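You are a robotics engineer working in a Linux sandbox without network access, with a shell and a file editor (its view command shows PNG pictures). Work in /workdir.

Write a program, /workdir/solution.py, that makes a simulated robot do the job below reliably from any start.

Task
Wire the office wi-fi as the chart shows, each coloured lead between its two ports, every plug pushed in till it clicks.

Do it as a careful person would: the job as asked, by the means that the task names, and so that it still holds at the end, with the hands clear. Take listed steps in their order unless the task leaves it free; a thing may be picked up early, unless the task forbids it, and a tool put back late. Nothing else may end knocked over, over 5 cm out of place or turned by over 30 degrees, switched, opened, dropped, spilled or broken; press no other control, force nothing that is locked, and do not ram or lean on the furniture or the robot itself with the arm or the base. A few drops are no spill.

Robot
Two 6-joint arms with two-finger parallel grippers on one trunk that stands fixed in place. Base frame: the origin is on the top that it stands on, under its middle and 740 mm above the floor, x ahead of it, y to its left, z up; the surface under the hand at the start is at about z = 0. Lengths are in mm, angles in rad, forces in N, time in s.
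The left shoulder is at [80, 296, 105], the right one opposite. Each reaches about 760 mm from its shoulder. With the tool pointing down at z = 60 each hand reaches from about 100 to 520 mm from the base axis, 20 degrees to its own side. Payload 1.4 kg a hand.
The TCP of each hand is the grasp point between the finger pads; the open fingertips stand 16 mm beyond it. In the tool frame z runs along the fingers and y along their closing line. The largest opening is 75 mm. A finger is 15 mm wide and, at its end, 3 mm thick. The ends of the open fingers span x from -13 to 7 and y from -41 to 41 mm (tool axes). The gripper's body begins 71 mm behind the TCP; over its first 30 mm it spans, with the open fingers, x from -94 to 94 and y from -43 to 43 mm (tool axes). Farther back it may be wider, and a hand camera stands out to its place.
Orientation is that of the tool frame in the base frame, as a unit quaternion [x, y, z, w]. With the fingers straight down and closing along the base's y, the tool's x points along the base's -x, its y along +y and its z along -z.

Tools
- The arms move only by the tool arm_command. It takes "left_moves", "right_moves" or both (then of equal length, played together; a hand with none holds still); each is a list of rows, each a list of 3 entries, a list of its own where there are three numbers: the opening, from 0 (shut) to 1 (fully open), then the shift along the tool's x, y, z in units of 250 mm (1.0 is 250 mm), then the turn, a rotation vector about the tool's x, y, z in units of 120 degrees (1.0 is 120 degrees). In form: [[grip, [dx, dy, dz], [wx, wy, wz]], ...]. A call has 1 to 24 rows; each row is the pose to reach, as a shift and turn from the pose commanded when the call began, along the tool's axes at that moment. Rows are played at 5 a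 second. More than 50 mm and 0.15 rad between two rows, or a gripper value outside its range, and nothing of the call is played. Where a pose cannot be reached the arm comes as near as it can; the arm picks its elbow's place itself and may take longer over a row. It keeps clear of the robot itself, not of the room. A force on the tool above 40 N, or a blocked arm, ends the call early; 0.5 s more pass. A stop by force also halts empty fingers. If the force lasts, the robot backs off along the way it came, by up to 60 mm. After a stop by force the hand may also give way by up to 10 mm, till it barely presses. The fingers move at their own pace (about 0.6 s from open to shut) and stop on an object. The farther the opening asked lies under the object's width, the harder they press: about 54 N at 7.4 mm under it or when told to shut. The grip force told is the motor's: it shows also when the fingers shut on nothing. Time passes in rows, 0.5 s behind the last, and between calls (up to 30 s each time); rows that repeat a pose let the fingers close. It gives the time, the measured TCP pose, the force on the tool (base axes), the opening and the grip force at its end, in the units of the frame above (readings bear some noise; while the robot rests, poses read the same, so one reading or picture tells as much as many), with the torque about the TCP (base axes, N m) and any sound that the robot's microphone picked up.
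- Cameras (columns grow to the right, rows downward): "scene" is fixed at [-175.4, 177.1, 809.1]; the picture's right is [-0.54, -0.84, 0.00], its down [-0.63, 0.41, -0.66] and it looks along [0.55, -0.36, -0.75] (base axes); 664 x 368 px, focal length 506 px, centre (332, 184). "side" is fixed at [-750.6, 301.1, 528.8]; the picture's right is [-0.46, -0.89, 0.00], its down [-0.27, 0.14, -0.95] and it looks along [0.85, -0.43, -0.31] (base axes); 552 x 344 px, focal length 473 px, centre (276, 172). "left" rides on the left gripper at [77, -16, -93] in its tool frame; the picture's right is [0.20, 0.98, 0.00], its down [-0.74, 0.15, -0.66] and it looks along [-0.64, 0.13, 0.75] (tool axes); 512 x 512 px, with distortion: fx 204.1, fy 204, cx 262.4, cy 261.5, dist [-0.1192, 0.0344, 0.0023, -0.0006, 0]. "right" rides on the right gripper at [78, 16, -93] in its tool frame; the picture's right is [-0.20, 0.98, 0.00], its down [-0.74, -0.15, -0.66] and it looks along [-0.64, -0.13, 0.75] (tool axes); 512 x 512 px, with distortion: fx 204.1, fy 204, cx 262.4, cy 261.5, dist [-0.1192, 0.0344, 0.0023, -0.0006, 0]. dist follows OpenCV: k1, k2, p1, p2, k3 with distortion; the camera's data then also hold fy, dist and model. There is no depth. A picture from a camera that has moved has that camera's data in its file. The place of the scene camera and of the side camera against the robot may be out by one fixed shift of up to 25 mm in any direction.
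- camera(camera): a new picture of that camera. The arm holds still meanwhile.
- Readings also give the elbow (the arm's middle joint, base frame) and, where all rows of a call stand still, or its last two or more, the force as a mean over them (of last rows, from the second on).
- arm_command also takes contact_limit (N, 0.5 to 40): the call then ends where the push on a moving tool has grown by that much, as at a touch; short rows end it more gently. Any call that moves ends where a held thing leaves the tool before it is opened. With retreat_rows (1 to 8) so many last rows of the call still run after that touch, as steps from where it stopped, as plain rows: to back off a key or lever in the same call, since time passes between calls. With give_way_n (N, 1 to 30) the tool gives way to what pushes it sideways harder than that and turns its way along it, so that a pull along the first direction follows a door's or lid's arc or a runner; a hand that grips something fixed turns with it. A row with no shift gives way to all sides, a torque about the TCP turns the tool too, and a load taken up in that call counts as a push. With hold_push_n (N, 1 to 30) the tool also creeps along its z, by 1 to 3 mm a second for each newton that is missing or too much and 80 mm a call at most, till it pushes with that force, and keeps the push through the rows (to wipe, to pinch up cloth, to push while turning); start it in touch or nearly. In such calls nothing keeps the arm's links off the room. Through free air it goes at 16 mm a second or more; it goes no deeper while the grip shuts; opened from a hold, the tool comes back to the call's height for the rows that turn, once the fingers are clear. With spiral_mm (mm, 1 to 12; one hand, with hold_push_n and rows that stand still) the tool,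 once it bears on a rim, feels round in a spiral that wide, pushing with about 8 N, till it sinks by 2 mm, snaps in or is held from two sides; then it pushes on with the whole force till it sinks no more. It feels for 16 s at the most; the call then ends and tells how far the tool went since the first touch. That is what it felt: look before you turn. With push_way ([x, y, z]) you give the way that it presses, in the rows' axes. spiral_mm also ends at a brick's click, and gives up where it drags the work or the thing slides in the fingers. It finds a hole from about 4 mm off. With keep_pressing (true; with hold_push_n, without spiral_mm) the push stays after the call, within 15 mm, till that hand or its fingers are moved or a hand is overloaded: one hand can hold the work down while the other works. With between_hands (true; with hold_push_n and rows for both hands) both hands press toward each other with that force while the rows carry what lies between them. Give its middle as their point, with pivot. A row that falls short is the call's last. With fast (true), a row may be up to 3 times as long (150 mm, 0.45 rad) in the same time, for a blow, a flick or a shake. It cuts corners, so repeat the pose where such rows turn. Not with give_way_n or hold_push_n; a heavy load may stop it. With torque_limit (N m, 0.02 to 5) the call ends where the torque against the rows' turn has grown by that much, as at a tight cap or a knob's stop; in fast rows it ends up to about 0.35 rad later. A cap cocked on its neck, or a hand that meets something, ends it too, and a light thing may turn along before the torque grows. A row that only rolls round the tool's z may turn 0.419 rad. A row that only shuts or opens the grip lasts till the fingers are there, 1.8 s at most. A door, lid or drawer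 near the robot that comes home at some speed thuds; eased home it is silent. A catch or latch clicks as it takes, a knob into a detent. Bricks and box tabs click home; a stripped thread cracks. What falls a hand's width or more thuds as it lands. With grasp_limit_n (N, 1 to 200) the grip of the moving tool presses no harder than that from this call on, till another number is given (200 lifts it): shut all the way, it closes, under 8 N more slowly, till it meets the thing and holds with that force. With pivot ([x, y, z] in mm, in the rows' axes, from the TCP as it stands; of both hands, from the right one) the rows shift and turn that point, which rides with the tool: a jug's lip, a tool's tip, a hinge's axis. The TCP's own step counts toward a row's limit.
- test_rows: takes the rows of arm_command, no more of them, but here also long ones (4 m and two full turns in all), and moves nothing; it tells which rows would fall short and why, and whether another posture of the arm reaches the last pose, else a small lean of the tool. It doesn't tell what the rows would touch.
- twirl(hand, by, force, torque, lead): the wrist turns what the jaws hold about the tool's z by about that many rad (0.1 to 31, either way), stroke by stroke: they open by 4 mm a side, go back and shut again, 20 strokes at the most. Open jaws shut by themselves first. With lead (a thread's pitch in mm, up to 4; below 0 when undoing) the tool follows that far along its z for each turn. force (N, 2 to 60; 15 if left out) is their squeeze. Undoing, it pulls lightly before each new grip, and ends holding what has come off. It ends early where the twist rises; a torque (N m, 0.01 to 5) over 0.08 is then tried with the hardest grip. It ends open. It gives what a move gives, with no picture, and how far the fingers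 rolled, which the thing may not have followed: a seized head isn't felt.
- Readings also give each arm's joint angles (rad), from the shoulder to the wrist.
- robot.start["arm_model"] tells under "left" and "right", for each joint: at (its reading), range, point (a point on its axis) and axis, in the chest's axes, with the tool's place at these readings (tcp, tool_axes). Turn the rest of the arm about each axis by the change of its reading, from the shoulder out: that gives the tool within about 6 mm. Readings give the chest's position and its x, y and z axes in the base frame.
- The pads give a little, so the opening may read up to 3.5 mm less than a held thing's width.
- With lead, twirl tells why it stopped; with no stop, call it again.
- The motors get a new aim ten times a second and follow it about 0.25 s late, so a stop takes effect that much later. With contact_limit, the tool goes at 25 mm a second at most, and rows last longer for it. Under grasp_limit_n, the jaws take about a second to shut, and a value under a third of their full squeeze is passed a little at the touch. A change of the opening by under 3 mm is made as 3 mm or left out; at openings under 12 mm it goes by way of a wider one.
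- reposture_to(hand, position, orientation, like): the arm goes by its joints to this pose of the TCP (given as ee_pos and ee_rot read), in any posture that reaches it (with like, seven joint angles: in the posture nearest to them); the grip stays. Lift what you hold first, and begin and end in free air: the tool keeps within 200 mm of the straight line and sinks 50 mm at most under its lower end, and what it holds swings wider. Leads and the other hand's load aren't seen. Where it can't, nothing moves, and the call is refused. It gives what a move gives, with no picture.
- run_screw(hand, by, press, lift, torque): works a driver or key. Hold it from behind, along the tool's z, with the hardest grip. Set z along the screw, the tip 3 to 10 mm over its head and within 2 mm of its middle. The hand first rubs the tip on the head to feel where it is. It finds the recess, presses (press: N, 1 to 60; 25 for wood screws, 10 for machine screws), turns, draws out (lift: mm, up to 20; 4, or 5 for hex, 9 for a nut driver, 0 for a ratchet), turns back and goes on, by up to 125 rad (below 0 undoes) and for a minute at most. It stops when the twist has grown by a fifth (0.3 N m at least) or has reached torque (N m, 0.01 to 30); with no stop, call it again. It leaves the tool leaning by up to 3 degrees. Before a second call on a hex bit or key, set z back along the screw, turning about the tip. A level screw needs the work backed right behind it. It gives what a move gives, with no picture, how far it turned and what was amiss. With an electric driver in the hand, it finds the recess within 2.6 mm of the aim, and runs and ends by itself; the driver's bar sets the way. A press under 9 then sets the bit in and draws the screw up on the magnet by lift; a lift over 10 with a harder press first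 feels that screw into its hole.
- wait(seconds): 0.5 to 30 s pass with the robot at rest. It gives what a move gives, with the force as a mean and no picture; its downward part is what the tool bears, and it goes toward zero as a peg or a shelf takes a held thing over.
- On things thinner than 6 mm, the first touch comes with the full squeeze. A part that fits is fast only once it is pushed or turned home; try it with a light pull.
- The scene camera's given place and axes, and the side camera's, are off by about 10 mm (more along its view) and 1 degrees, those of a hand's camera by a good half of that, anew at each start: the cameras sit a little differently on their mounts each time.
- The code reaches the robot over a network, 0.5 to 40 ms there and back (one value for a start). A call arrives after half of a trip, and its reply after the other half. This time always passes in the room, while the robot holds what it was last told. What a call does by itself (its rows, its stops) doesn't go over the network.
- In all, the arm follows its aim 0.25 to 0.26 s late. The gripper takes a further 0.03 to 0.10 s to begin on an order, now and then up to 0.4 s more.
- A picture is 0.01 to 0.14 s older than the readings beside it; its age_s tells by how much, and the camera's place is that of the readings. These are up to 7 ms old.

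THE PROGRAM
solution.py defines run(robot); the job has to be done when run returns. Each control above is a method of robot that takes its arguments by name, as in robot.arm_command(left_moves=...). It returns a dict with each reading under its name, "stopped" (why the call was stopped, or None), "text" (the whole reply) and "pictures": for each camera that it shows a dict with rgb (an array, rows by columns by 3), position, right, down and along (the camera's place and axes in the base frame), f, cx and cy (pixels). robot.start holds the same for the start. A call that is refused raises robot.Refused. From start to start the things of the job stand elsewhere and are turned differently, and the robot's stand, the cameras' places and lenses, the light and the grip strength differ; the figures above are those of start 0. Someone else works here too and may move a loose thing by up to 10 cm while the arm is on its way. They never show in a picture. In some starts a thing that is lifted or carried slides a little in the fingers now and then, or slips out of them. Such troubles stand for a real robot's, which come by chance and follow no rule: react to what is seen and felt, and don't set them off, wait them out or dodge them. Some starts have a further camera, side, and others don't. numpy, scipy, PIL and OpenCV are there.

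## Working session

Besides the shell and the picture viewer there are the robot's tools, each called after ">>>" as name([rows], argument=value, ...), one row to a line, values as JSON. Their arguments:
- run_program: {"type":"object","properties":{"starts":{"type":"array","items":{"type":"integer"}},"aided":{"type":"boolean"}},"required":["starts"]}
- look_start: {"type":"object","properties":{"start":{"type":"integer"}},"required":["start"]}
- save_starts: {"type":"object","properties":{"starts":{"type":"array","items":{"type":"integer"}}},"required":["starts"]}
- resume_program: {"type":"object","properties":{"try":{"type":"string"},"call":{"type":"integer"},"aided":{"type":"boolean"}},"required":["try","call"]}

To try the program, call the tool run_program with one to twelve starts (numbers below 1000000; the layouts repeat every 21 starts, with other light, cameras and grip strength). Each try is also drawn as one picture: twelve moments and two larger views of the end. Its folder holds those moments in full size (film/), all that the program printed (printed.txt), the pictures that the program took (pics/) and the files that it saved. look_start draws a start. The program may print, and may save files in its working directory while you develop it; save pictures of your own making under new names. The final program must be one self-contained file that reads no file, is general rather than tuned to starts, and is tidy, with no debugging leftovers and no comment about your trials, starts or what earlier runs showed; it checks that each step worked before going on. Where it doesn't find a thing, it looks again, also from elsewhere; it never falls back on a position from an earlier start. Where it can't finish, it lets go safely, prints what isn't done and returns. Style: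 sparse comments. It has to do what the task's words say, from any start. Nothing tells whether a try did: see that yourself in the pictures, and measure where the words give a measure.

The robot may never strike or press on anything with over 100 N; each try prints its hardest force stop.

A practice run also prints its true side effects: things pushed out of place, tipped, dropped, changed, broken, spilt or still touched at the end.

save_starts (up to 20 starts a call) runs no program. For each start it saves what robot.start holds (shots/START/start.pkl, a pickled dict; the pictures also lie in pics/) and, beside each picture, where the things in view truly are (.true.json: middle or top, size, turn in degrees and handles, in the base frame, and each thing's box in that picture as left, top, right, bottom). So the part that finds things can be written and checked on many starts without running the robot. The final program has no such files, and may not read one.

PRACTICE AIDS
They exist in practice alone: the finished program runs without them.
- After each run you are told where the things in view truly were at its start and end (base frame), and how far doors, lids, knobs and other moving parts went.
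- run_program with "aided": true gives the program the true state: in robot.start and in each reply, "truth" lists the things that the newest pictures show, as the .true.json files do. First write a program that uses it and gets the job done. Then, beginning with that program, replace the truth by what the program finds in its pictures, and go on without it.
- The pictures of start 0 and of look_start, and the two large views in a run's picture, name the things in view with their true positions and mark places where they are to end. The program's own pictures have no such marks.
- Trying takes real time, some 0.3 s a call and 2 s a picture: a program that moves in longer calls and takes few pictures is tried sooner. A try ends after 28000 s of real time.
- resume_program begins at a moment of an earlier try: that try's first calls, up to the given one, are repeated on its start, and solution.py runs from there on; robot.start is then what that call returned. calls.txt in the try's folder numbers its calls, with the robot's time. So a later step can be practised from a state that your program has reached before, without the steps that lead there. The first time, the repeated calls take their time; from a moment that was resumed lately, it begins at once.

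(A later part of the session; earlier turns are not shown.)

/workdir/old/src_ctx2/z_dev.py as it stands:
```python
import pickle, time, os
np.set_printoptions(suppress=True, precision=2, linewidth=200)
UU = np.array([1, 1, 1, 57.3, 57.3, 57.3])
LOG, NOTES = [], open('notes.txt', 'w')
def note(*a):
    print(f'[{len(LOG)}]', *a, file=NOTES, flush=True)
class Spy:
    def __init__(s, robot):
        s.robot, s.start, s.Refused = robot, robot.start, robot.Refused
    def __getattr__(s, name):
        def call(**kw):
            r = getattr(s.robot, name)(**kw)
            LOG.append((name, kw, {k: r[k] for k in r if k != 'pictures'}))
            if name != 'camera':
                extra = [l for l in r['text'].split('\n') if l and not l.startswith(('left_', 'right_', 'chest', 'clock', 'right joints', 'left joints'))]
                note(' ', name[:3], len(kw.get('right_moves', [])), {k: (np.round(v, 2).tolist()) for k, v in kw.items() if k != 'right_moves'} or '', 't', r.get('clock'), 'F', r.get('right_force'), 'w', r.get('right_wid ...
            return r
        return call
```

```bash
cd /workdir; cat src/g_grip.py
```

```text
# ---------------------------------------------------------------- choosing grips and places

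TIP_HEIGHT = 1.7
HOVER = shift(0, 0, 32)
PORT_LEANS = (33, 38, 29)
# A laid plug lines up with so much of its cord, but for a share of the twist that it was given.
LEG, KEPT_TWIST = 160.0, 0.35


def seat(port, tilt=0.0):
    """The pose of a plug that is home in this port."""
    return heading((PORTS[port][0], -HALF_BODY, PORT_Z), 90, 0, tilt)


def grip_pose(station, turn, lean, aside=0.0, tilt=0.0, opening=0.0):
    """The tool in a lying plug's frame, with its fingertips just over the desk at that place along the plug."""
    G = pose_of((0, 0, 0, turn, lean, tilt))
    tips = apply(G, np.vstack([finger(side, opening)[4:6] for side in (-1, 1)]))
    return shift(station - tips[:, 0].mean(), aside - tips[:, 1].mean(), TIP_HEIGHT - LYING_Z - tips[:, 2].min()) @ G


def plan_seat(hand, port, G):
    """The room left to the hand, and the plug's seat; a round plug is rolled to keep the hand off the mast."""
    options = []
    for tilt in (0, 15, 25, 35, 45) if PORTS[port][4] else (0,):
        S = seat(port, tilt)
        poses = [S @ shift(-back, 0, up) @ G for back, up in ((0, 0), (32, 0), (8, 30))]
        if all(hand.solve(T, 0.03) is not None for T in poses):
            options.append((min(10, *map(hand.post_clearance, poses)), S))
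    return max(options, key=first, default=(-np.inf, None))


def port_leans(hand, port):
    """The leans of a grip with which the hand gets to this port."""
    rooms = [plan_seat(hand, port, grip_pose(0, 0, lean))[0] for lean in PORT_LEANS]
    return [lean for lean, room in zip(PORT_LEANS, rooms) if room >= max(rooms) - 3]


class Grip:
    """A way to take a lying plug; with a direct one it can be plugged in without being put down."""

    def __init__(self, direct, station, turn, lean, tilt, opening, aside):
        self.direct, self.station, self.turn, self.lean, self.tilt, self.opening, self.aside = direct, station, turn, lean, tilt, opening, aside

    @property
    def pose(self):
        return grip_pose(self.station, self.turn, self.lean, self.aside, self.tilt, self.opening)

    def footprint(self):
        """Points of the desk, in the plug's frame, that the fingers come down on or sweep over."""
        x, y = np.meshgrid(np.arange(-12, 9, 2.0), np.arange(3, self.opening / 2 + 5.1, 1.5))
        points = np.c_[x.ravel(), y.ravel(), np.full(x.size, 3 - LYING_Z)]
        return apply(heading((self.station, self.aside, 0), self.turn), np.vstack([points, points * [1, -1, 1]]))


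def grip_options(leans):
    """Grips by their cost: the square one on the body first, then those that only serve to lay the plug elsewhere."""
    jaws = [(28, 0, 0.0), (22, 0, 0.04), (22, 2, 0.08), (22, -2, 0.08), (18.5, 0, 0.12)]
    options = [(cost + abs(turn) / 100 + 0.02 * k + abs(tilt) / 40, Grip(True, 0, turn, lean, tilt, opening + abs(turn) / 2.2, aside))
               for k, lean in enumerate(leans) for turn in range(-24, 25, 8) for tilt in (0, -10, 10) for opening, aside, cost in jaws]
    for station, effort in ((0, 0.4), (19, 0.55), (-21, 0.6), (-36, 0.7)):
        for turn, lean in ((180, -15), (180, 0), (180, 20), (0, 0), (0, -15), (0, 20), (0, 35)):
            options += [(effort + cost + abs(lean + 15) / 1000 + abs(tilt) / 60, Grip(False, station, turn, lean, tilt, opening, aside))
                        for tilt in (0, -10, 10, -20, 20) for opening, aside, cost in jaws if opening * abs(tilt) < 400]
    return options


def grip_fits(hand, P, grip):
    T = P @ grip.pose
    return hand.fits(T, grip.opening, 4) and hand.fits(HOVER @ T, grip.opening, 4, 0.03)


def outline_bodies(colour, P):
    shape = SHAPES[colour]
    return [apply(P, part) for part in (shape.body, shape.boot, shape.nose)]


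def choose_grip(hand, views, colour, P, leans, luck):
    """The cheapest grip that is in reach, with its cost; what lies where the fingers go adds to that."""
    x, y = np.meshgrid(np.arange(-56, 37.0), np.arange(-32, 33.0))
    own = outline_bodies(colour, P) + [apply(P, np.vstack([ring(BOOT_END, 2), ring(-48, 2)]))]
    around = np.nan_to_num(clutter(views, apply(lying(P), np.dstack([x, y, 3 - LYING_Z + 0 * x])), own)).astype(np.float32)
    options, crowding = [], {}
    for cost, grip in grip_options(leans):
        key = grip.station, grip.turn % 180, grip.opening, grip.aside
        if key not in crowding:
            crowding[key] = sample(around, grip.footprint()[:, :2] + [56, 32]).mean()
        options.append((cost + 4 * crowding[key] + luck(grip), grip))
    reachable = {}
    for cost, grip in sorted(options, key=first):
        key = grip.station, grip.turn, grip.lean, grip.tilt
        if key not in reachable:
            reachable[key] = hand.solve(lying(P) @ grip.pose) is not None
        if reachable[key] and grip_fits(hand, lying(P), grip):
            return cost, grip
    return np.inf, None


def choose_spot(hand, views, P, G, lean, leash):
    """A free place to lay a held plug so that a direct grip reaches it once its cord has sprung back."""
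    res, corner = 2.5, P[:2, 3] - 220
    x, y = np.meshgrid(*(corner[:, None] + np.arange(0, 440, res)))
    points = np.dstack([x, y, 3 + 0 * x])
    taken = np.nan_to_num(clutter(views, points), nan=0.1)
    local = apply(inv(lying(P)), points)
    taken[(local[..., 0] > -90) & (local[..., 0] < 30) & (np.abs(local[..., 1]) < 13)] = 0
    taken[(y > -28) | (y < -300) | (np.abs(x - 30) > 330)] = 1
    taken = cv2.GaussianBlur(taken.astype(np.float32), (0, 0), 9 / res)

    def covered(middles, yaws):
        ahead = np.c_[np.cos(np.radians(yaws)), np.sin(np.radians(yaws))]
        return sum(w * sample(taken, (middles + ahead * d - corner) / res) for d, w in ((26, 0.7), (12, 1), (0, 1.5), (-15, 1))), ahead

    dx, dy, twist = (a.ravel() for a in np.meshgrid(np.arange(-135, 136, 15), np.arange(-135, 136, 15), np.arange(-75, 76, 15)))
    spots = P[:2, 3] + np.c_[dx, dy]
    leg = spots - apply(lying(P), (-LEG, 0, 0))[:2]
    along, stretch, azimuth = np.degrees(np.arctan2(leg[:, 1], leg[:, 0])), norm(leg, axis=1) - LEG, hand.azimuth(spots)
    laid, rests = along + twist, along + KEPT_TWIST * twist
    crowding, ahead = covered(spots, laid)
    ends = spots + 0.4 * np.c_[ahead[:, 1], -ahead[:, 0]] * (laid - rests)[:, None]
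    swing = wrap(rests - azimuth)
    costs = (crowding + 2 * covered(ends, rests)[0] + np.hypot(dx, dy) / 400 + np.maximum(-stretch, 0) / 80
             + np.abs(twist) / 400 + np.maximum(np.abs(swing) - 85, 0) / 30)
    costs[(np.abs(wrap(laid - azimuth + numbers_of(G)[3])) > 135) | ~leash(spots)] = np.inf
    direct = grip_pose(0, 0, lean)
    for k in np.argsort(costs)[:400]:
        Q = heading((*spots[k], LYING_Z), laid[k])
        later = heading((*ends[k], LYING_Z), azimuth[k] + np.clip(swing[k], -90, 90)) @ direct
        if (np.isfinite(costs[k]) and hand.fits(Q @ G, 26, 8) and hand.fits(HOVER @ Q @ G, 26, 8, 0.03)
                and hand.fits(later, 28, 8) and hand.fits(HOVER @ later, 28, 8)):
            note('  spot', spots[k], 'yaw', round(laid[k]), 'swing', round(swing[k]), 'rests', round(rests[k]), 'cost', round(costs[k], 2))  #D
            return Q
    return None


def viewpoints(hand, spot):
    """Poses from which the camera looks down on a spot of the desk, best first."""
    azimuth, options = hand.azimuth(spot), []
    for yaw in azimuth + np.arange(-75, 76, 15):
        for lean in (10, 20, 32):
            for z in (75, 95, 120):
                for before in (50, 85, 125):
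                    T = tool_pose((0, 0, z), yaw, lean)
                    foot = apply(T, hand.calibration.mount[:3, 3])[:2] + before * heading((0, 0, 0), yaw)[:2, 0]
                    cost = abs(wrap(yaw - 90)) / 120 + abs(wrap(yaw - azimuth)) / 200 + lean / 60 + z / 90 + before / 70
                    options.append((cost, shift(*(spot - foot), 0) @ T))
    return (T for _, T in sorted(options, key=first) if hand.fits(T, VIEWING_OPENING, 12))
```

```bash
cd /workdir; cat src/h_job.py; cat src/z_dev.py
```

```text
# ---------------------------------------------------------------- plugging in

# Where the tip feels for the socket in turn: sideways and upward from where it is thought to be.
SEARCH = [(0, 0), (0, 0), (0, 1.5), (0, -1.5), (1.2, 0), (-1.2, 0), (0, 3), (0, -3)]


# The pushes that follow one another till the plug clicks: force, and its swing sideways and nose down in degrees.
PUSHES = [(24, (0, 0)), (26, (0, 3.5)), (26, (0, -3.5)), (27, (3, 0)), (27, (-3, 0)), (28, (0, 7)), (28, (0, -7))]


def circles(n, r0, r1):
    a = np.arange(n) * np.pi / 3
    return np.linspace(r0, r1, n)[:, None] * np.c_[np.cos(a), np.sin(a)]


class Insertion:
    """Brings a held plug home in a port. Depths count from the box's face to the plug's tip."""

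    def __init__(self, hand, colour, S, G):
        self.hand, self.arm, self.S, self.G, self.tip = hand, hand.arm, S, G, SHAPES[colour].tip
        self.mouth, self.home, self.clicked = apply(S, (HALF_BODY, 0, 0)), self.tip - HALF_BODY, False

    def tool(self, depth, offset=(0, 0), swing=(0, 0)):
        tip = heading(self.mouth + [offset[0], depth, offset[1]], swing[0], 0, -swing[1])
        return tip @ frame(self.S[:3, :3]) @ shift(-self.tip, 0, 0) @ self.G

    def command(self, depth, force, offset=(0, 0), swing=(0, 0)):
        point = self.mouth + [0, depth, 0]
        return self.hand.pushing(self.tool(depth, offset, swing), point, np.array([0, force, 0.0]))

    def where(self):
        return apply(self.hand.pose @ inv(self.G), (self.tip, 0, 0)) - self.mouth

    def play(self, commands, step=45.0):
        arrived = self.arm.play(self.arm.rows(commands, step))
        note('      tip', self.where(), 'ang', Rotation.from_matrix((inv(self.S) @ self.hand.pose @ inv(self.G))[:3, :3]).as_euler('ZYX', degrees=True))  #D
        self.clicked |= 'snap' in self.arm.heard or 'click' in self.arm.heard
        if self.arm.width < 8:
            raise Setback('the plug slipped out')
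        return arrived

    def stand_off(self):
        """Stops just before the socket; shrinking circles centre the joints in their friction."""
        for _ in range(3):
            self.play([self.command(-5, 0, c) for c in circles(13, 3, 0)], 10)
            miss, self.arm.aim = norm(self.arm.pose[:3, 3] - self.arm.aim[:3, 3]), self.arm.pose
            if miss < 2.5:
                break

    def feel(self, offset):
        """Circles on the face with a light push, then pushes on; true if the tip went in."""
        path = [self.command(0, 1.5, offset + c) for c in circles(15, 2.8, 0.5)]
        path += [self.command(depth, force, offset) for depth, force in ((2, 2.5), (4, 4), (6, 7), (7, 10), (7, 10), (7, 5), (7, 0.5), (7, 0.3))]
        self.play(path, 45)
        return self.entered()

    def entered(self):
        return self.where()[1] > 3.8

    def press(self, force, swing):
        """One firm push; true if it clicked."""
        forces = np.r_[np.linspace(2, force, 6), force, np.linspace(force, 0.5, 6)[1:], 0.3]
        self.play([self.command(self.home - 2, f, swing=swing) for f in forces], 48)
        return self.clicked

    def back_out(self):
        """Draws the plug out; false if it holds."""
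        for force in (2, 6, 11):
            depth = self.where()[1]
            pull = [self.command(depth - 2, -force, swing=c) for c in circles(7, 2, 0)] if depth > 2 else []
            self.play(pull + [self.command(min(depth, 2) - 10, 0)] * 2, 30)
            if self.where()[1] < 0:
                return True
        return False


# ---------------------------------------------------------------- the job

SWEEP = [np.array([x, y]) for x in (-260, -120, 20, 160, 300) for y in (-90, -210)]


class Job:
    def __init__(self, arm, calibration):
        self.arm, self.hand = arm, Hand(arm, calibration)
        self.fixed_blocks = list(self.hand.blocks)
        self.seated, self.fresh = {}, list(calibration.views)
        self.spots = {colour: [] for colour in CHART}
        self.troubles = dict.fromkeys(CHART, 0)
        self.held = self.follow = None
        self.random = np.random.default_rng(0)
        for colour in CHART:
            for _, P in sorted((found for view in self.fresh for found in find_plugs(view, colour)), key=first):
                if all(norm(P[:2, 3] - spot) > 15 for spot in self.spots[colour]):
                    self.spots[colour].append(P[:2, 3])
        note('spots', self.spots)  #D
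        self.things_moved()

    def things_moved(self):
        for view in self.fresh:
            view.forget()
        self.fresh = []

    def set_seated(self, port, entry):
        self.seated.pop(port, None)
        if entry is not None:
            self.seated[port] = entry
        xs = [PORTS[name][0] for name in self.seated]
        self.hand.blocks = self.fixed_blocks + [(x - 9, -45, 0, x + 9, 0, PORT_Z + 8) for x in xs]

    def hold(self, colour, G):
        self.held = None if G is None else (colour, G)
        self.hand.load = np.zeros((0, 3)) if G is None else apply(inv(G), cuboid(BOOT_END, SHAPES[colour].tip, 6, 5))

    def look(self):
        plugs = list(self.seated.values())
        if self.held:
            plugs.append((self.held[0], self.hand.pose @ inv(self.held[1])))
        view = self.hand.look([body for colour, P in plugs for body in outline_bodies(colour, P)])
        keep(view, self)  #D
        self.fresh.append(view)
        if len(self.fresh) > 4:
            self.fresh.pop(0).forget()
        return view

    def look_at(self, spot):
        for T in islice(viewpoints(self.hand, spot), 0, 12, 4):
            try:
                self.hand.travel(T, VIEWING_OPENING)
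                return self.look()
            except Setback as setback:
                note('  viewpoint:', setback)  #D
                continue
        return None

    def locate(self, colour):
        """The lead's loose plugs, seen from close above."""
        middle = np.array([np.mean([PORTS[port][0] for port in CHART[colour]]), -100])
        known = self.spots[colour]
        if len(known) > 1 and norm(known[0] - known[1]) < 70:
            known = [(known[0] + known[1]) / 2] + known[2:]
        queue = known + sorted(SWEEP, key=lambda spot: norm(spot - middle))
        for _ in range(len(queue) + 4):
            if not queue:
                break
            spot = queue.pop(0)
            view = self.look_at(spot)
            found = find_plugs(view, colour) if view else []
            note('  found', colour, 'near', spot, [np.r_[doubt, P[:3, 3], yaw_of(P)] for doubt, P in found])  #D
            close = [P for _, P in found if norm(P[:2, 3] - spot) < 65]
            if close:
                self.spots[colour] = [P[:2, 3] for _, P in found] + [s for s in self.spots[colour] if norm(s - spot) > 90][:2]
                return close
            queue[:0] = [P[:2, 3] for _, P in found[:1]]
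        raise Setback('no loose plug found')

    def open_ports(self, colour):
        return [port for port in CHART[colour] if port not in self.seated]

    def choose(self, colour):
        """Which plug to take, how, and for which port; side by side, they keep their sides."""
        plugs, ports = self.locate(colour), self.open_ports(colour)
        pairs = [(0.0, P, ports[0]) for P in plugs]
        if len(plugs) == len(ports) == 2:
            leftward = plugs[0][:2, 1] + plugs[1][:2, 1]
            plugs.sort(key=lambda P: (P[:2, 3] @ leftward) * np.sign(PORTS[ports[0]][0]), reverse=True)
            pairs = [(0.0, plugs[1], ports[0]), (0.15, plugs[0], ports[1])]
        doubts = min(self.troubles[colour], 4)

        def luck(grip):
            return doubts * (0.1 * self.random.random() + 0.04 * grip.direct)

        options = []
        for extra, P, port in pairs:
            cost, grip = choose_grip(self.hand, self.fresh, colour, P, port_leans(self.hand, port), luck)
            note('  option', P[:3, 3], round(yaw_of(P)), port, round(float(cost), 2), grip and vars(grip) | {'pose': 0})  #D
            options.append((cost + extra, P, grip, port))
        cost, P, grip, port = min(options, key=first)
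        if grip is None:
            raise Setback('the plug lies out of reach')
        return P, grip, port

    def take(self, colour, P, grip):
        """Picks the plug up; true if it sits in the fingers as a port needs it."""
        hand, shape = self.hand, SHAPES[colour]
        hand.travel(HOVER @ lying(P) @ grip.pose, grip.opening, 55)
        self.look()
        seen, doubt = refit(self.fresh[-2:], colour, P)
        yaw, pitch, _ = Rotation.from_matrix(seen[:3, :3]).as_euler('ZYX', degrees=True)
        note('  refit', seen[:3, 3], Rotation.from_matrix(seen[:3, :3]).as_euler('ZYX', degrees=True), 'doubt', round(float(doubt), 2))  #D
        if doubt > 0.3 or norm(seen[:2, 3] - P[:2, 3]) > 9:
            self.things_moved()
            raise Setback('the plug is not where it was seen')
        flat = abs(pitch) < 2.6 and seen[2, 3] < LYING_Z + 1.3
        P = lying(seen) if flat else heading(seen[:3, 3], yaw, pitch)
        T = P @ grip.pose
        T[2, 3] += max(TIP_HEIGHT - 0.5 - apply(T, FINGER[4:6])[:, 2].min(), 0)
        if not hand.fits(T, grip.opening, 1, 0.0):
            raise Setback('no room for the hand at the plug')
        if hand.reach(T, shift(0, 0, 18) @ T) > 7:
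            raise Setback('the fingers met something on their way down')
        hand.grip(0)
        G = numbers_of(inv(P) @ hand.pose)
        note('  gripped', G, 'asked', numbers_of(grip.pose), 'width', self.arm.width)  #D
        if self.arm.width < 1.5:
            raise Setback('the fingers shut on nothing')
        G[[1, 3, 5]] = 0, 180 * round(grip.turn / 180), 0
        self.hold(colour, pose_of(G))
        self.look()  #D
        return P, grip.direct and abs(self.arm.width + 1.2 - 2 * shape.half_width) < 0.9

    def lay_elsewhere(self, P, port):
        hand, (colour, G) = self.hand, self.held
        anchors = [PORTS[name][0] for name in CHART[colour] if name in self.seated]
        span = abs(PORTS[CHART[colour][0]][0] - PORTS[CHART[colour][1]][0]) + 70

        def leash(spots):
            if not anchors:
                return np.ones(len(spots), bool)
            anchor = np.array([anchors[0], -50])
            return norm(spots - anchor, axis=1) < max(span, norm(P[:2, 3] - anchor))

        Q = choose_spot(hand, self.fresh, P, G, port_leans(self.hand, port)[0], leash)
        if Q is None:
            raise Setback('no free place for the plug')
        self.spots[colour].insert(0, Q[:2, 3])
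        hand.travel(shift(0, 0, 15) @ Q @ G, floor=45)
        hand.reach(shift(0, 0, 0.5) @ Q @ G)
        self.let_go(HOVER @ Q @ G)

    def let_go(self, away):
        self.hand.grip(25)
        self.hold(None, None)
        self.things_moved()
        self.hand.move(away)

    def plug_in(self, port):
        hand, (colour, G) = self.hand, self.held
        S = plan_seat(hand, port, G)[1]
        if S is None:
            raise Setback('the port is out of reach')
        insertion = Insertion(hand, colour, S, G)
        hand.travel(insertion.tool(-22))
        for k, offset in enumerate(SEARCH):
            insertion.stand_off()
            if k % 2 == 0:
                self.look()
            if not insertion.feel(np.array(offset)):
                continue
            note('  captured', colour, port, 'try', k)  #D
            for force, swing in PUSHES:
                if insertion.clicked or insertion.press(force, swing):
                    note('  SEATED', colour, port, force, swing)  #D
                    self.look()  #D
                    self.let_go(S @ shift(-8, 0, 30) @ G)
                    self.set_seated(port, (colour, S))
                    return
                if not insertion.entered():
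                    break
            else:
                self.look()  #D
                insertion.back_out()
                raise Setback('the plug did not click')
        insertion.back_out()
        raise Setback('the socket was not found')

    def recover(self):
        """Puts down what the fingers hold, and lifts the hand."""
        hand = self.hand
        if self.held and self.arm.width > 1.5:
            colour, G = self.held
            P = lying(hand.pose @ inv(G))
            if hand.pose[2, 3] > 30:
                P[1, 3] = min(P[1, 3], -85)
                try:
                    self.lay_elsewhere(P, self.open_ports(colour)[0])
                    return
                except Setback:
                    hand.travel(shift(0, 0, 1) @ P @ G, floor=45)
            self.spots[colour].insert(0, P[:2, 3])
        self.let_go(hand.place(hand.raised(self.arm.aimed_joints(), 60)))

    def step(self, colour):
        """Plugs in one plug of the lead, or lays one ready for that."""
        try:
            P, grip, port = self.choose(colour)
            P, square = self.take(colour, P, grip)
            self.spots[colour] = [spot for spot in self.spots[colour] if norm(spot - P[:2, 3]) > 12]
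            if square:
                self.plug_in(port)
            else:
                self.lay_elsewhere(P, port)
        except Setback as setback:
            note('SETBACK', colour, setback)  #D
            self.troubles[colour] += 1
            try:
                self.recover()
            except Setback as again:
                note('SETBACK in recovery', again)  #D
                self.hand.grip(25)
                self.hold(None, None)

    def work(self):
        for _ in range(ROUNDS):
            for colour, left in ORDER:
                for _ in range(4):
                    if len(self.open_ports(colour)) > left:
                        note('STEP', colour)  #D
                        self.step(colour)

    def park(self):
        self.hand.travel(tool_pose((20, -140, 150), 70, 15), FULL_OPENING)


ROUNDS = 1
# The lead, and how many of its plugs are left loose: a cord to the router comes late, as it hangs over the others' plugs.
ORDER = [('yellow', 1), ('red', 1), ('yellow', 0), ('red', 0), ('green', 1), ('blue', 0), ('green', 0)]


def run(robot):
    robot = Spy(robot)  #D
    arm = Arm(robot)
    calibration = survey(arm)
    if calibration is None:
        print('Not done: the router was not found; no lead is plugged in.')
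        return
    [keep(view, None) for view in calibration.views]  #D
    job = Job(arm, calibration)
    try:  #D
        job.work()
        job.park()
    finally:  #D
        save(job)  #D
    missing = [port for port in PORTS if port not in job.seated]
    print('Not done: ' + ', '.join(missing) if missing else 'All four leads are plugged in.')
import pickle, time, os
np.set_printoptions(suppress=True, precision=2, linewidth=250)
LOG, KEPT, NOTES = [], [], open('notes.txt', 'w')
def note(*a):
    print(f'[{len(LOG)}]', *a, file=NOTES, flush=True)
def keep(view, job):
    d = {k: v for k, v in vars(view).items() if k not in ('lens', 'grey', 'maps', 'hand', 'hidden', 'rgb')}
    d['png'] = cv2.imencode('.png', view.rgb.astype(np.uint8))[1]; d['call'] = len(LOG)
    if job:
        d['hidden'] = np.packbits(view.hidden); d['held'] = job.held; d['mount'] = job.hand.calibration.mount; d['seated'] = dict(job.seated)
        d['base'] = job.hand.base; d['truth'] = LOG[-1][2].get('truth')
        note('    view', len(KEPT), 'marks', len(view.points), 'tool', numbers_of(view.tool), 'res', job.hand.residue)
    KEPT.append(d)
def save(job):
    cal = job.hand.calibration
    pickle.dump((LOG, cal.__dict__ | {'views': None, 'chain': cal.chain.__dict__, 'lens': None, 'decals': None}, KEPT, None), open('log.pkl', 'wb'))
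    note('cpu', time.process_time())
class Spy:
    def __init__(s, robot):
        s.robot, s.start, s.Refused = robot, robot.start, robot.Refused
    def __getattr__(s, name):
        def call(**kw):
            r = getattr(s.robot, name)(**kw)
            LOG.append((name, kw, {k: r[k] for k in r if k != 'pictures'}))
            if name != 'camera':
                extra = [l[:150] for l in r['text'].split('\n') if l and not l.startswith(('left_', 'right_', 'chest', 'clock', 'right joints', 'left joints', 'stops so far'))]
                note('       ', name[:3], len(kw.get('right_moves', [])), 't', r.get('clock'), 'w', r.get('right_width'), *extra)
            return r
        return call
```

```bash
cd /workdir; cat src/c_row.py src/d_calib.py
```

```text
# ---------------------------------------------------------------- the row of boxes

PORT_Z = 38.0
# name: (x, label, height of its letters, light letters, round)
PORTS = {
    'power unit 12 V OUT': (-320, '12 V OUT', 7.1, True, True),
    'fibre modem LAN': (-200, 'LAN', 11.7, False, False),
    'router 12 V IN': (-81, '12 V IN', 8.95, True, True),
    'router WAN': (-27, 'WAN', 11.7, True, False),
    'router LAN 1': (27, 'LAN 1', 10.4, True, False),
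    'router LAN 2': (81, 'LAN 2', 10.3, True, False),
    'access point LAN': (200, 'LAN', 11.7, False, False),
    'print server LAN': (330, 'LAN', 11.7, False, False),
}
CHART = {
    'yellow': ('fibre modem LAN', 'router WAN'),
    'red': ('power unit 12 V OUT', 'router 12 V IN'),
    'blue': ('access point LAN', 'router LAN 1'),
    'green': ('print server LAN', 'router LAN 2'),
}
# middle, half width, depth
BOXES = [(-320, 35, 85), (-200, 55, 85), (0, 115, 105), (200, 55, 85), (330, 45, 75)]
BOX_HEIGHT = 72.0


def arc(x, y, rx, ry, a0, a1):
    return [(x + rx * np.cos(a), y + ry * np.sin(a)) for a in np.radians(np.linspace(a0, a1, 14))]


# Bold capitals 688 high: advance, and strokes as (thickness, path).
GLYPHS = {
    ' ': (278, []),
    'L': (611, [(144, [(139, -99), (139, 787)]), (111, [(139, 55), (530, 55)])]),
    'A': (722, [(138, [(60, -99), (361, 740), (662, -99)]), (108, [(200, 230), (520, 230)])]),
    'N': (722, [(128, [(131, -99), (131, 787)]), (128, [(591, -99), (591, 787)]), (140, [(150, 688), (570, 0)])]),
    'W': (944, [(140, [(50, 787), (265, 0), (473, 688), (680, 0), (895, 787)])]),
    'V': (667, [(140, [(45, 787), (334, 0), (622, 787)])]),
    'I': (278, [(144, [(139, -99), (139, 787)])]),
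    'O': (778, [(132, arc(389, 344, 280, 290, 0, 360))]),
    'U': (722, [(136, [(132, 787)] + arc(359, 260, 227, 205, 180, 360) + [(586, 787)])]),
    'T': (611, [(144, [(305, -99), (305, 640)]), (111, [(60, 633), (550, 633)])]),
    'E': (667, [(144, [(139, -99), (139, 787)])] + [(111, [(139, y), (560, y)]) for y in (55, 347, 633)]),
    'R': (722, [(144, [(139, -99), (139, 787)]), (150, [(400, 290), (670, -99)]),
                (120, [(139, 630)] + arc(400, 473, 185, 157, 90, -90) + [(139, 316)])]),
    '1': (556, [(138, [(302, 50), (302, 787)]), (102, [(110, 51), (480, 51)]), (100, [(110, 575), (260, 660)])]),
    '2': (556, [(120, arc(275, 490, 165, 145, 170, -35) + [(105, 100), (100, 55), (460, 55)])]),
}
DECAL_RES = 0.25


class Decal:
    """A printed mark on a box: a picture of it in the x-y plane of its frame."""

    def __init__(self, name, pose, image):
        self.name, self.pose, self.image = name, pose, image.astype(np.float32)
        self.half = np.array(image.shape[::-1]) * DECAL_RES / 2
        self.corners = apply(pose, np.c_[np.array([[-1, -1], [1, -1], [1, 1], [-1, 1]]) * self.half, np.zeros(4)])


def lettering(text, height):
    canvas, x = np.zeros((86, 130 * len(text)), np.uint8), 0
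    for letter in text:
        advance, strokes = GLYPHS[letter]
        for thickness, path in strokes:
            cv2.polylines(canvas, [np.int32(np.array(path) * 2 + [2 * x, 0])], False, 255, round(thickness / 8), shift=4)
        x += advance
    used = np.nonzero(canvas.any(0))[0]
    k = height / 86 / DECAL_RES
    ink = cv2.resize(canvas[:, used[0]:used[-1] + 1], None, fx=k, fy=k, interpolation=cv2.INTER_AREA)
    return np.pad(ink / 255.0, 12)


def socket_mark(is_round, rimmed):
    y, x = np.abs(np.mgrid[-37:38, -45:46] * DECAL_RES)
    outside = np.hypot(x, y) - 3.1 if is_round else np.maximum(x - 6.6, y - 4.6)
    if rimmed:
        return np.clip((0.6 - np.abs(outside - 0.5)) / DECAL_RES, 0, 1)
    return np.clip(outside / DECAL_RES + 0.5, 0, 1) - 1


def make_decals():
    decals = [Decal('router', shift(0.3, 21.8, BOX_HEIGHT), lettering('ROUTER', 16))]
    for name, (x, text, height, light, is_round) in PORTS.items():
        label = heading((x - 0.1 - 0.65 * (text == 'WAN'), 0, PORT_Z + 19.0), 0, 0, 90)
        decals.append(Decal('label', label, lettering(text, height) * (1 if light else -1)))
        decals.append(Decal(name, heading((x, -0.35, PORT_Z), 0, 0, 90), socket_mark(is_round, name.startswith('router'))))
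    return decals


def match_decal(lens, grey, clear, C, decal, reach):
    """Where a decal shows near its expected place: a point on it, that point's pixel and the match's quality."""
    eye = inv(decal.pose) @ C
    corners = lens.project(decal.corners, C)
    if eye[2, 3] < 15 or not lens.inside(corners.mean(0), 4):
        return None
    edges = np.array([corners[1] - corners[0], corners[3] - corners[0]]).T / (2 * decal.half)
    if np.linalg.svd(edges)[1][1] < 0.33:
        return None
    x0, y0 = np.maximum(np.floor(corners.min(0)).astype(int), 0)
    x1, y1 = np.minimum(np.ceil(corners.max(0)).astype(int) + 1, [lens.w, lens.h])
    rays = cv2.resize(lens.rays[y0:y1, x0:x1], None, fx=3, fy=3, interpolation=cv2.INTER_LINEAR) @ eye[:3, :3].T
    spot = eye[:2, 3] + rays[..., :2] * (eye[2, 3] / np.maximum(-rays[..., 2:], 1e-3))
    uv = (spot + decal.half) / DECAL_RES - 0.5
    model = cv2.resize(cv2.GaussianBlur(sample(decal.image, uv), (0, 0), 2.0), (x1 - x0, y1 - y0), interpolation=cv2.INTER_AREA)
    spot = spot[1::3, 1::3]
    window = (np.abs(spot) < decal.half).all(-1).astype(np.float32)
    energy = np.abs(model) * window * clear[y0:y1, x0:x1]
    if energy.sum() < 0.4 * np.abs(decal.image).sum() * DECAL_RES ** 2 * abs(np.linalg.det(edges)):
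        return None
    region = np.s_[y0:y1 + 2 * reach, x0:x1 + 2 * reach]
    image, valid = np.pad(grey, reach)[region], np.pad(clear, reach)[region].astype(np.float32)
    image = (image - image.mean()) * valid

    def corr(a, b):
        return cv2.matchTemplate(a, b, cv2.TM_CCORR).astype(float)

    n = np.maximum(corr(valid, window), 1)
    si, sm = corr(image, window), corr(valid, model * window)
    spread = np.maximum(corr(image * image, window) - si * si / n, n) * np.maximum(corr(valid, model * model * window) - sm * sm / n, 1e-3)
    score = (corr(image, model * window) - si * sm / n) / np.sqrt(spread) * (n > 0.35 * window.sum())
    j, i = np.unravel_index(score.argmax(), score.shape)
    if score[j, i] < 0.6 or not (0 < i < 2 * reach and 0 < j < 2 * reach):
        return None
    s = score[j - 1:j + 2, i - 1:i + 2]
    cross = (s[2, 2] + s[0, 0] - s[0, 2] - s[2, 0]) / 4
    curve = np.array([[s[1, 0] + s[1, 2] - 2 * s[1, 1], cross], [cross, s[0, 1] + s[2, 1] - 2 * s[1, 1]]])
    fine = -np.linalg.solve(curve - 1e-4 * np.eye(2), [(s[1, 2] - s[1, 0]) / 2, (s[2, 1] - s[0, 1]) / 2])
    point = apply(decal.pose, np.r_[(spot * energy[..., None]).sum((0, 1)) / energy.sum(), 0])
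    return point, lens.project(point, C) + [i - reach, j - reach] + np.clip(fine, -1, 1), score[j, i]


def find_router(lens, grey, C, decals):
    """Searches a picture for the router's front: the score and the desk frame in the frame of C."""
    res, model = 1.25, np.zeros((144, 880), np.float32)
    for d in decals:
        if abs(d.pose[0, 3]) < 100 and d.name != 'router':
            h, w = d.image.shape
            x, y = round((d.pose[0, 3] + 110) / DECAL_RES - w / 2), round((d.pose[2, 3] - PORT_Z + 7) / DECAL_RES - h / 2)
            part = model[max(y, 0):y + h, x:x + w]
            part += d.image[max(-y, 0):][:len(part)] * (1 if d.name == 'label' else 0.5)
    model = cv2.GaussianBlur(cv2.resize(model, None, fx=DECAL_RES / res, fy=DECAL_RES / res, interpolation=cv2.INTER_AREA), (0, 0), 1.3)
    image = np.log(grey + 20)
    x, z = np.meshgrid(np.arange(-330, 330, res), np.arange(-15, 110, res))
    grain = np.random.default_rng(0).normal(0, 0.03, x.shape).astype(np.float32)
    facing = np.degrees(np.arctan2(C[1, 2], C[0, 2]))

    def attempt(distance, yaw, roll):
        plane = heading((*C[:2, 3], 0), facing - 90 + yaw) @ shift(0, distance, 0) @ heading((0, 0, 0), 0, roll)
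        flat = sample(image, lens.project(apply(plane, np.dstack([x, 0 * x, z])), C))
        _, score, _, (i, j) = cv2.minMaxLoc(cv2.matchTemplate(cv2.GaussianBlur(flat, (0, 0), 0.9) + grain, model, cv2.TM_CCOEFF_NORMED))
        return score, plane @ shift(x[0, i] - res / 2 + 110, 0, z[j, 0] - res / 2 - PORT_Z + 7), (distance, yaw, roll)

    tries = [attempt(d, yaw, roll) for d in np.geomspace(110, 380, 22) for yaw in range(-18, 25, 7) for roll in (-2, 2)]
    best = max(tries, key=lambda t: t[0])
    for step in (1.0, 1.0, 0.5, 0.5):
        for axis in np.diag([best[2][0] * 0.025, 3.0, 1.5]) * step:
            best = max([best] + [attempt(*(best[2] + axis * sign)) for sign in (-1, 1)], key=lambda t: t[0])
    return best[:2]


# ---------------------------------------------------------------- where the hand truly is

PLAY = np.array([2.9, 0.7, 0.5, 0.6, 1.8, 1.2]) * 1e-3
OFFSET, SLACK, SAG, LENGTH, MOUNT = np.s_[6:12], np.s_[12:18], np.s_[18:24], np.s_[24:39], np.s_[39:45]
PICTURE_SPREAD = np.array([0.2, 0.2, 0.2, 0.001, 0.001, 0.001])
PIXEL_NOISE = 0.15


class View:
    """A picture of the hand camera, with the arm's state when it was taken."""

    def __init__(self, lens, picture, q, slack, width):
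        self.lens, self.rgb = lens, np.asarray(picture['rgb']).astype(np.float32)
        self.grey = self.rgb.mean(2)
        axes = np.array([picture['right'], picture['down'], picture['along']], float).T
        self.read = frame(Rotation.from_matrix(axes).as_matrix(), picture['position'])
        self.q, self.slack, self.width = q, slack.copy(), width
        self.points, self.pixels = np.zeros((0, 3)), np.zeros((0, 2))
        self.C = self.tool = self.hand = self.hidden = None
        self.maps = {}

    def values(self, image, points, covered=None):
        """The image at these points of the desk frame; nan where they can't be seen."""
        uv = self.lens.project(points, self.C)
        blind = self.hidden if covered is None else self.hidden | covered
        return np.where(self.lens.inside(uv, 2) & (sample(blind, uv) == 0), sample(image, uv), np.nan)

    def forget(self):
        self.rgb = self.grey = self.hand = self.hidden = self.maps = None


class Calibration:
    """The errors of the arm's readings (base, joint offsets, play, sag, links, camera), fitted to the boxes' labels."""

    def __init__(self, chain, lens, nominal):
        self.chain, self.lens, self.nominal = chain, lens, nominal
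        self.decals, self.views, self.base = make_decals(), [], np.eye(4)
        self.mean, spread = np.zeros(45), np.ones(45)
        spread[:6] = 60, 60, 15, 0.03, 0.03, 0.2
        spread[OFFSET] = 1e-4, 0.02, 0.02, 0.025, 0.025, 0.03
        self.mean[SLACK], spread[SLACK] = PLAY, PLAY * 0.25
        self.mean[SAG], spread[SAG] = (0, 7e-4, 9e-4, 0.007, 0.025, 0), (1e-5, 4e-4, 8e-4, 0.003, 0.006, 1e-5)
        spread[LENGTH] = 0.8
        self.information = np.diag(spread ** -2.0)
        self.theta = self.mean.copy()

    def set_mount(self, v, information):
        self.mean[MOUNT] = self.theta[MOUNT] = v
        self.information[MOUNT, MOUNT] = information

    @property
    def mount(self):
        return self.nominal @ se3(self.theta[MOUNT])

    def effects(self, q, slack):
        """Maps from the parameters to the joints' errors and to the shift that the links' errors cause."""
        T, p, axes = self.chain.links(q)
        masses = [(1.2, (p[1] + p[2]) / 2, 2), (0.9, (p[2] + p[3]) / 2, 3), (0.4, p[3], 3), (0.4, p[4], 5),
                  (0.7, apply(T, (-44, 0, -100)), 6)]
        levers = np.array([sum(m * (c - p[i]) for m, c, link in masses if link > i) for i in range(6)])
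        torque = (np.cross(levers, (0, 0, -9.81e-3)) * axes).sum(1)
        joints, links = np.zeros((6, 45)), np.zeros((3, 45))
        joints[:, OFFSET], joints[:, SLACK], joints[:, SAG] = np.eye(6), -np.diag(slack), np.diag(torque)
        across = np.cross(axes[:5], [axes[1], p[2] - p[1], p[3] - p[2], axes[4], axes[5]])
        across /= norm(across, axis=1)[:, None]
        links[:, LENGTH] = np.vstack([axes[:5], across, np.cross(axes[:5], across)]).T
        return inv(T), joints, links

    def correction(self, q, slack):
        """What turns a read pose into the true one in the desk frame."""
        undo, joints, links = self.effects(q, slack)
        return se3(self.theta) @ self.base @ shift(*links @ self.theta) @ self.chain.fk(q + joints @ self.theta) @ undo

    def predict(self, view):
        return self.correction(view.q, view.slack) @ view.read @ se3(self.theta[MOUNT])

    def sensitivity(self, view, C):
        _, joints, links = self.effects(view.q, view.slack)
        _, p, axes = self.chain.links(view.q + joints @ self.theta)
        B, R = se3(self.theta) @ self.base, C[:3, :3]
        p, axes = apply(B, p), axes @ B[:3, :3].T
        A = np.hstack([np.cross(axes, C[:3, 3] - p) @ R, axes @ R]).T @ joints
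        A[:3] += R.T @ B[:3, :3] @ links
        A[:3, :3] = A[3:, 3:6] = R.T
        A[:3, 3:6] = (np.cross(np.eye(3), C[:3, 3]) @ R).T
        A[:, MOUNT] = np.eye(6)
        return A

    def observe(self, view, C, reach):
        clear = 1 - grow(view.hidden, 2)
        found = [m for m in (match_decal(self.lens, view.grey, clear, C, d, reach) for d in self.decals) if m]
        view.points = np.array([m[0] for m in found]).reshape(-1, 3)
        view.pixels = np.array([m[1] for m in found]).reshape(-1, 2)

    def settle(self, view, spread=PICTURE_SPREAD, tolerance=2.0):
        """Fits one picture's own pose; returns the pull of its marks on the predicted pose."""
        C, e = self.predict(view), np.zeros(6)
        pull, H = np.zeros(6), np.zeros((6, 6))
        if len(view.points):
            r, J = jacobian(lambda v: (self.lens.project(view.points, C @ se3(v)) - view.pixels).ravel(), 6)
            for scale in tolerance * np.array([16, 6, 2, 1, 1]):
                miss = ((r + J @ e).reshape(-1, 2) ** 2).sum(1) / (scale * PIXEL_NOISE) ** 2
                w = np.repeat(1 / (1 + miss), 2) / PIXEL_NOISE ** 2
                H, g = J.T @ (J * w[:, None]), J.T @ (w * r)
                e = -np.linalg.solve(H + np.diag(spread ** -2.0), g)
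            view.misfit = norm((r + J @ e).reshape(-1, 2), axis=1)
            share = inv(np.eye(6) + H * spread ** 2)
            pull, H = share @ g, share @ H
        view.C = C @ se3(e)
        view.tool = view.C @ inv(self.mount)
        return C, pull, H

    def fit(self, rounds=2, tolerance=2.0):
        for _ in range(rounds):
            H, g = self.information.copy(), self.information @ (self.theta - self.mean)
            for view in self.views:
                C, pull, h = self.settle(view, tolerance=tolerance)
                A = self.sensitivity(view, C)
                H, g = H + A.T @ h @ A, g + A.T @ pull
            self.theta -= np.linalg.solve(H, g)
        for view in self.views:
            self.settle(view, tolerance=tolerance)

    def acquire(self, views):
        """Finds the row in the pictures and fits everything to it; false if the row isn't in them."""
        self.views = list(views)
        v, information = fit_mount(self.lens, self.nominal, [view.grey for view in views], np.median([view.width for view in views]))
        self.set_mount(v, information)
        for view in views:
            view.hand = view.hidden = hand_mask(self.lens, self.mount, view.width)
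        starts = sorted(((find_router(self.lens, view.grey, view.read @ se3(v), self.decals), view) for view in views[1:-1]),
                        key=lambda s: -s[0][0])
        for (score, desk), best in starts:
            if score < 0.6:
                break
            self.base = inv(heading((*desk[:2, 3], 0), yaw_of(desk)))
            self.theta, self.views = self.mean.copy(), [best]
            self.observe(best, inv(desk) @ best.read @ se3(v), 8)
            self.fit(4, 30)
            for view in sorted(views, key=lambda other: norm(other.read[:3, 3] - best.read[:3, 3])):
                self.observe(view, self.predict(view), 16)
                self.views += [view] * (view is not best)
                self.fit(2, 30)
                self.fit(2, 6)
            for reach in (6, 3):
                for view in views:
                    self.observe(view, view.C, reach)
                self.fit(3)
            if sum((view.misfit < 0.5).sum() for view in views if len(view.points)) >= 5 * len(views):
                return True
        return False

    def add(self, view, bodies):
        """Takes in a new picture; the bodies are known things that hide parts of it."""
        view.hand = hand_mask(self.lens, self.mount, view.width)
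        view.hidden = view.hand | grow(self.lens.fill(bodies, self.predict(view)), 1)
        self.observe(view, self.predict(view), 6)
        self.settle(view, PICTURE_SPREAD * 4)
        self.observe(view, view.C, 3)
        self.views = self.views[:5] + self.views[5:][-30:] + [view]
        self.fit(1)
```

```bash
cd /workdir; cat tools/lib.py tools/ed.py tools/build.sh tools/ev.sh tools/nt.sh tools/vw.py tools/zh.py tools/inhand.py; ls runs | tail -30
```

```text
import sys,pickle,time,os
sys.path.insert(0,'/workdir/tools')
from mont import mont
for n in sorted(os.listdir('/workdir/src')):
    if n[1]=='_' and n[0]<'w' and n.endswith('.py'): exec(compile(open('/workdir/src/'+n).read(),n,'exec'))
np.set_printoptions(suppress=True,precision=2,linewidth=200)
U=np.array([1,1,1,57.3,57.3,57.3])
def rpose(r): return frame(Rotation.from_quat(r['right_ee_rot']).as_matrix(),r['right_ee_pos'])
def note(*a):
    if os.environ.get('V'): print(*a)
VERBOSE=False
def overlay(v,colour,pose,half=40,k=4,img=None,C=None,more=()):
    lens=v.lens; C=v.C if C is None else C
    S=SHAPES[colour]; c=lens.project(pose[:3,3],C); o=np.round(c).astype(int)-half
    im=(np.clip(v.rgb/200,0,1)**.7*255).astype(np.uint8) if img is None else np.dstack([np.uint8(img*255)]*3)
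    im=np.pad(im,((200,200),(200,200),(0,0)))[max(o[1]+200,0):,max(o[0]+200,0):][:2*half,:2*half]
    im=cv2.resize(im,None,fx=k,fy=k,interpolation=cv2.INTER_CUBIC)[...,::-1].copy()
    for pose,col in [(pose,(255,0,255))][:more is not None]+[(m,(255,255,0)) for m in more or ()]:
        for P in (S.body,S.boot,S.nose): cv2.polylines(im,[np.int32(((lens.outline(apply(pose,P),C)-o+.5)*k-.5)*16)],True,col,1,cv2.LINE_AA,4)
    return im
def bright(v): return (np.clip(v.rgb/200,0,1)**.7*255).astype(np.uint8)[...,::-1].copy()
class Views:
    def __init__(s,vs,lens,cal): s.vs,s.lens,s.cal=vs,lens,cal
    def __len__(s): return len(s.vs)
    def __getitem__(s,i):
        d=s.vs[i]; v=View.__new__(View); v.__dict__=dict(d); v.lens=s.lens; v.maps={}
        v.rgb=(cv2.imdecode(d['png'],1) if 'png' in d else d['rgb']).astype(np.float32); v.grey=v.rgb.mean(2)
        v.mount=d.get('mount',s.cal.mount); v.hand=hand_mask(s.lens,v.mount,v.width)
        v.hidden=np.unpackbits(d['hidden']).reshape(512,512) if 'hidden' in d else v.hand
        return v
def loadrun(run):
    import json,glob
    run=glob.glob(f'/workdir/runs/{run}')[0]
    LOG,cd,vs,extra=pickle.load(open(f'{run}/log.pkl','rb'))
    j=json.load(open(sorted(glob.glob(f'{run}/pics/*_right.json'))[0])); j['rgb']=np.zeros((512,512,3)); lens=Lens(j)
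    cal=Calibration.__new__(Calibration); cal.__dict__=cd; ch=Chain.__new__(Chain); ch.__dict__=cd['chain']; cal.chain=ch; cal.lens=lens; cal.decals=make_decals()
    return LOG,cal,Views(vs,lens,cal)
def fakehand(cal):
    arm=Arm.__new__(Arm); arm.chain=cal.chain; arm.q=cal.chain.zero; arm.slack=np.zeros(6); arm.pose=arm.aim=cal.chain.fk(arm.q); arm.width=arm.opening=60
    return Hand(arm,cal)
def euler(T): return Rotation.from_matrix(T[:3,:3]).as_euler('ZYX',degrees=True)
def true_plug(v,colour,P):
    """nearest true plug: desk centre, yaw, tilt, raw"""
    best=None
    for t in v.truth or []:
        if t['name']==colour+' plug':
            c=apply(v.base,t['centre']); d=norm(c[:2]-P[:2,3])
            if best is None or d<best[0]: best=(d,c,t)
    return best
def edit(path, *pairs):
    p='/workdir/src/'+path; s=open(p).read()
    for a,b in zip(pairs[::2],pairs[1::2]):
        if isinstance(a,tuple):
            i=s.index(a[0]); j=s.index(a[1],i) if a[1] else len(s); s=s[:i]+b+s[j:]
        else:
            assert s.count(a)>=1,(path,a); s=s.replace(a,b)
    open(p,'w').write(s)
#!/bin/bash
# usage: build.sh [extra files...]  -> solution.py from src/[a-v]_*.py + extras
cd /workdir/src; cat [a-v]_*.py "$@" > ../solution.py; python -m py_compile ../solution.py && echo built $(wc -l < ../solution.py)
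#!/bin/bash
# key events of a run
grep -E "STEP|SETBACK|captured|SEATED|  spot |  gripped|stopped|cpu|out of reach" /workdir/runs/$1/notes.txt | sed -E 's/ +/ /g' | cut -c1-${2:-150}
#!/bin/bash
awk -F'[][]' -v a=$2 -v b=$3 '$2>=a && $2<=b' /workdir/runs/$1/notes.txt | grep -vE "^\[[0-9]+\] +arm [0-9]+ t [0-9.]+ w [0-9.]+ *$" | sed -E "s/ +/ /g; s/array//g; s/'(station|turn|lean|opening|aside|direct|pose|tilt)': //g" | cut -c1-${4:-170}
from lib import *
# vw.py RUN i,j,k [crop]
LOG,cal,V=loadrun(sys.argv[1]); ids=[int(a) for a in sys.argv[2].split(',')]
ims=[]
for i in ids:
    im=bright(V[i])
    if len(sys.argv)>3:
        y0,y1,x0,x1,k=map(float,sys.argv[3].split(',')); im=cv2.resize(im[int(y0):int(y1),int(x0):int(x1)],None,fx=k,fy=k,interpolation=cv2.INTER_CUBIC)
    cv2.putText(im,str(i),(5,18),0,0.6,(255,255,255),2); ims.append(im)
n=min(len(ids),max(1,1560//ims[0].shape[1]))
while len(ims)%n: ims.append(ims[0]*0)
cv2.imwrite('/workdir/view/a.png',np.vstack([np.hstack(ims[k:k+n]) for k in range(0,len(ims),n)]))
from lib import *
# zh.py run:i,j run:k ... zoom on held plug
ims=[]
for a in sys.argv[1:]:
    run,ids=a.split(':'); LOG,cal,V=loadrun(run)
    for i in map(int,ids.split(',')):
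        v=V[i]; c,G=v.held; P=v.tool@inv(G)
        reg=v.rgb[195:290,225:310]; v.rgb=v.rgb*min(200/np.percentile(reg,97),3)
        im=overlay(v,c,P,half=38,k=5)
        cv2.putText(im,f'{run[4:]} {i}',(5,18),0,0.6,(255,255,255),2); ims.append(im)
mont(ims,'/workdir/view/a.png',4)
from lib import *
import glob,re
# per direct attempt: grip, truth pitch before / at grip / at port, outcome
for run in sorted(glob.glob('/workdir/runs/'+sys.argv[1])):
    name=os.path.basename(run); LOG,cal,V=loadrun(name); L=open(run+'/notes.txt').read().split('\n')
    blocks=[]; 
    for l in L:
        if ' STEP ' in l: blocks.append([])
        if blocks: blocks[-1].append(l)
    for b in blocks:
        t='\n'.join(b)
        if ' tip ' not in t: continue
        ids=[int(x) for x in re.findall(r'view (\d+) marks',t)]
        held=[i for i in ids if V.vs[i]['held']]
        ref=re.findall(r'refit \[(.*?)\] \[(.*?)\]',t)[-1]; pr=[float(x) for x in ref[1].split()]
        ask=[float(x) for x in re.findall(r'asked \[(.*?)\]',t)[-1].split()]
        out=[]
        class W: pass
        for i in (held[0]-1,held[0],held[1]):
            d=V.vs[i]; w=W(); w.__dict__=d; c,G=V.vs[held[0]]['held']
            P=(V.vs[held[0]] if i<held[0] else d)['tool']@inv(G)
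            tp=true_plug(w,c,P)
            if tp is None: out.append('--'); continue
            out.append(f"p {90-tp[2]['tilt']:3.0f}/{euler(P)[1] if i>=held[0] else pr[1]:4.1f} dz {tp[2]['centre'][2]-P[2,3]:4.1f}")
        res=' '.join(re.sub(r'\s+',' ',x) for x in re.findall(r'captured \w+ (.*)',t)[-1:]+re.findall(r'SEATED.* (\d+ \(.*)',t)+re.findall(r'SETBACK \w+ (.*)',t))
        print(name[4:],held[0],c[:3],f"turn {ask[3]:3.0f} tilt {ask[5]:3.0f} roll {pr[2]:3.0f} w",re.findall(r'width ([\d.]+)',t)[-1],'|',' | '.join(out),'|',res)
003_start0
004_start0
004_start12
004_start19
005_start0
006_start0
007_start0
008_start0
009_start0
010_start0
010_start1
010_start2
011_start0
011_start1
011_start2
011_start3
011_start4
011_start5
012_start2
```

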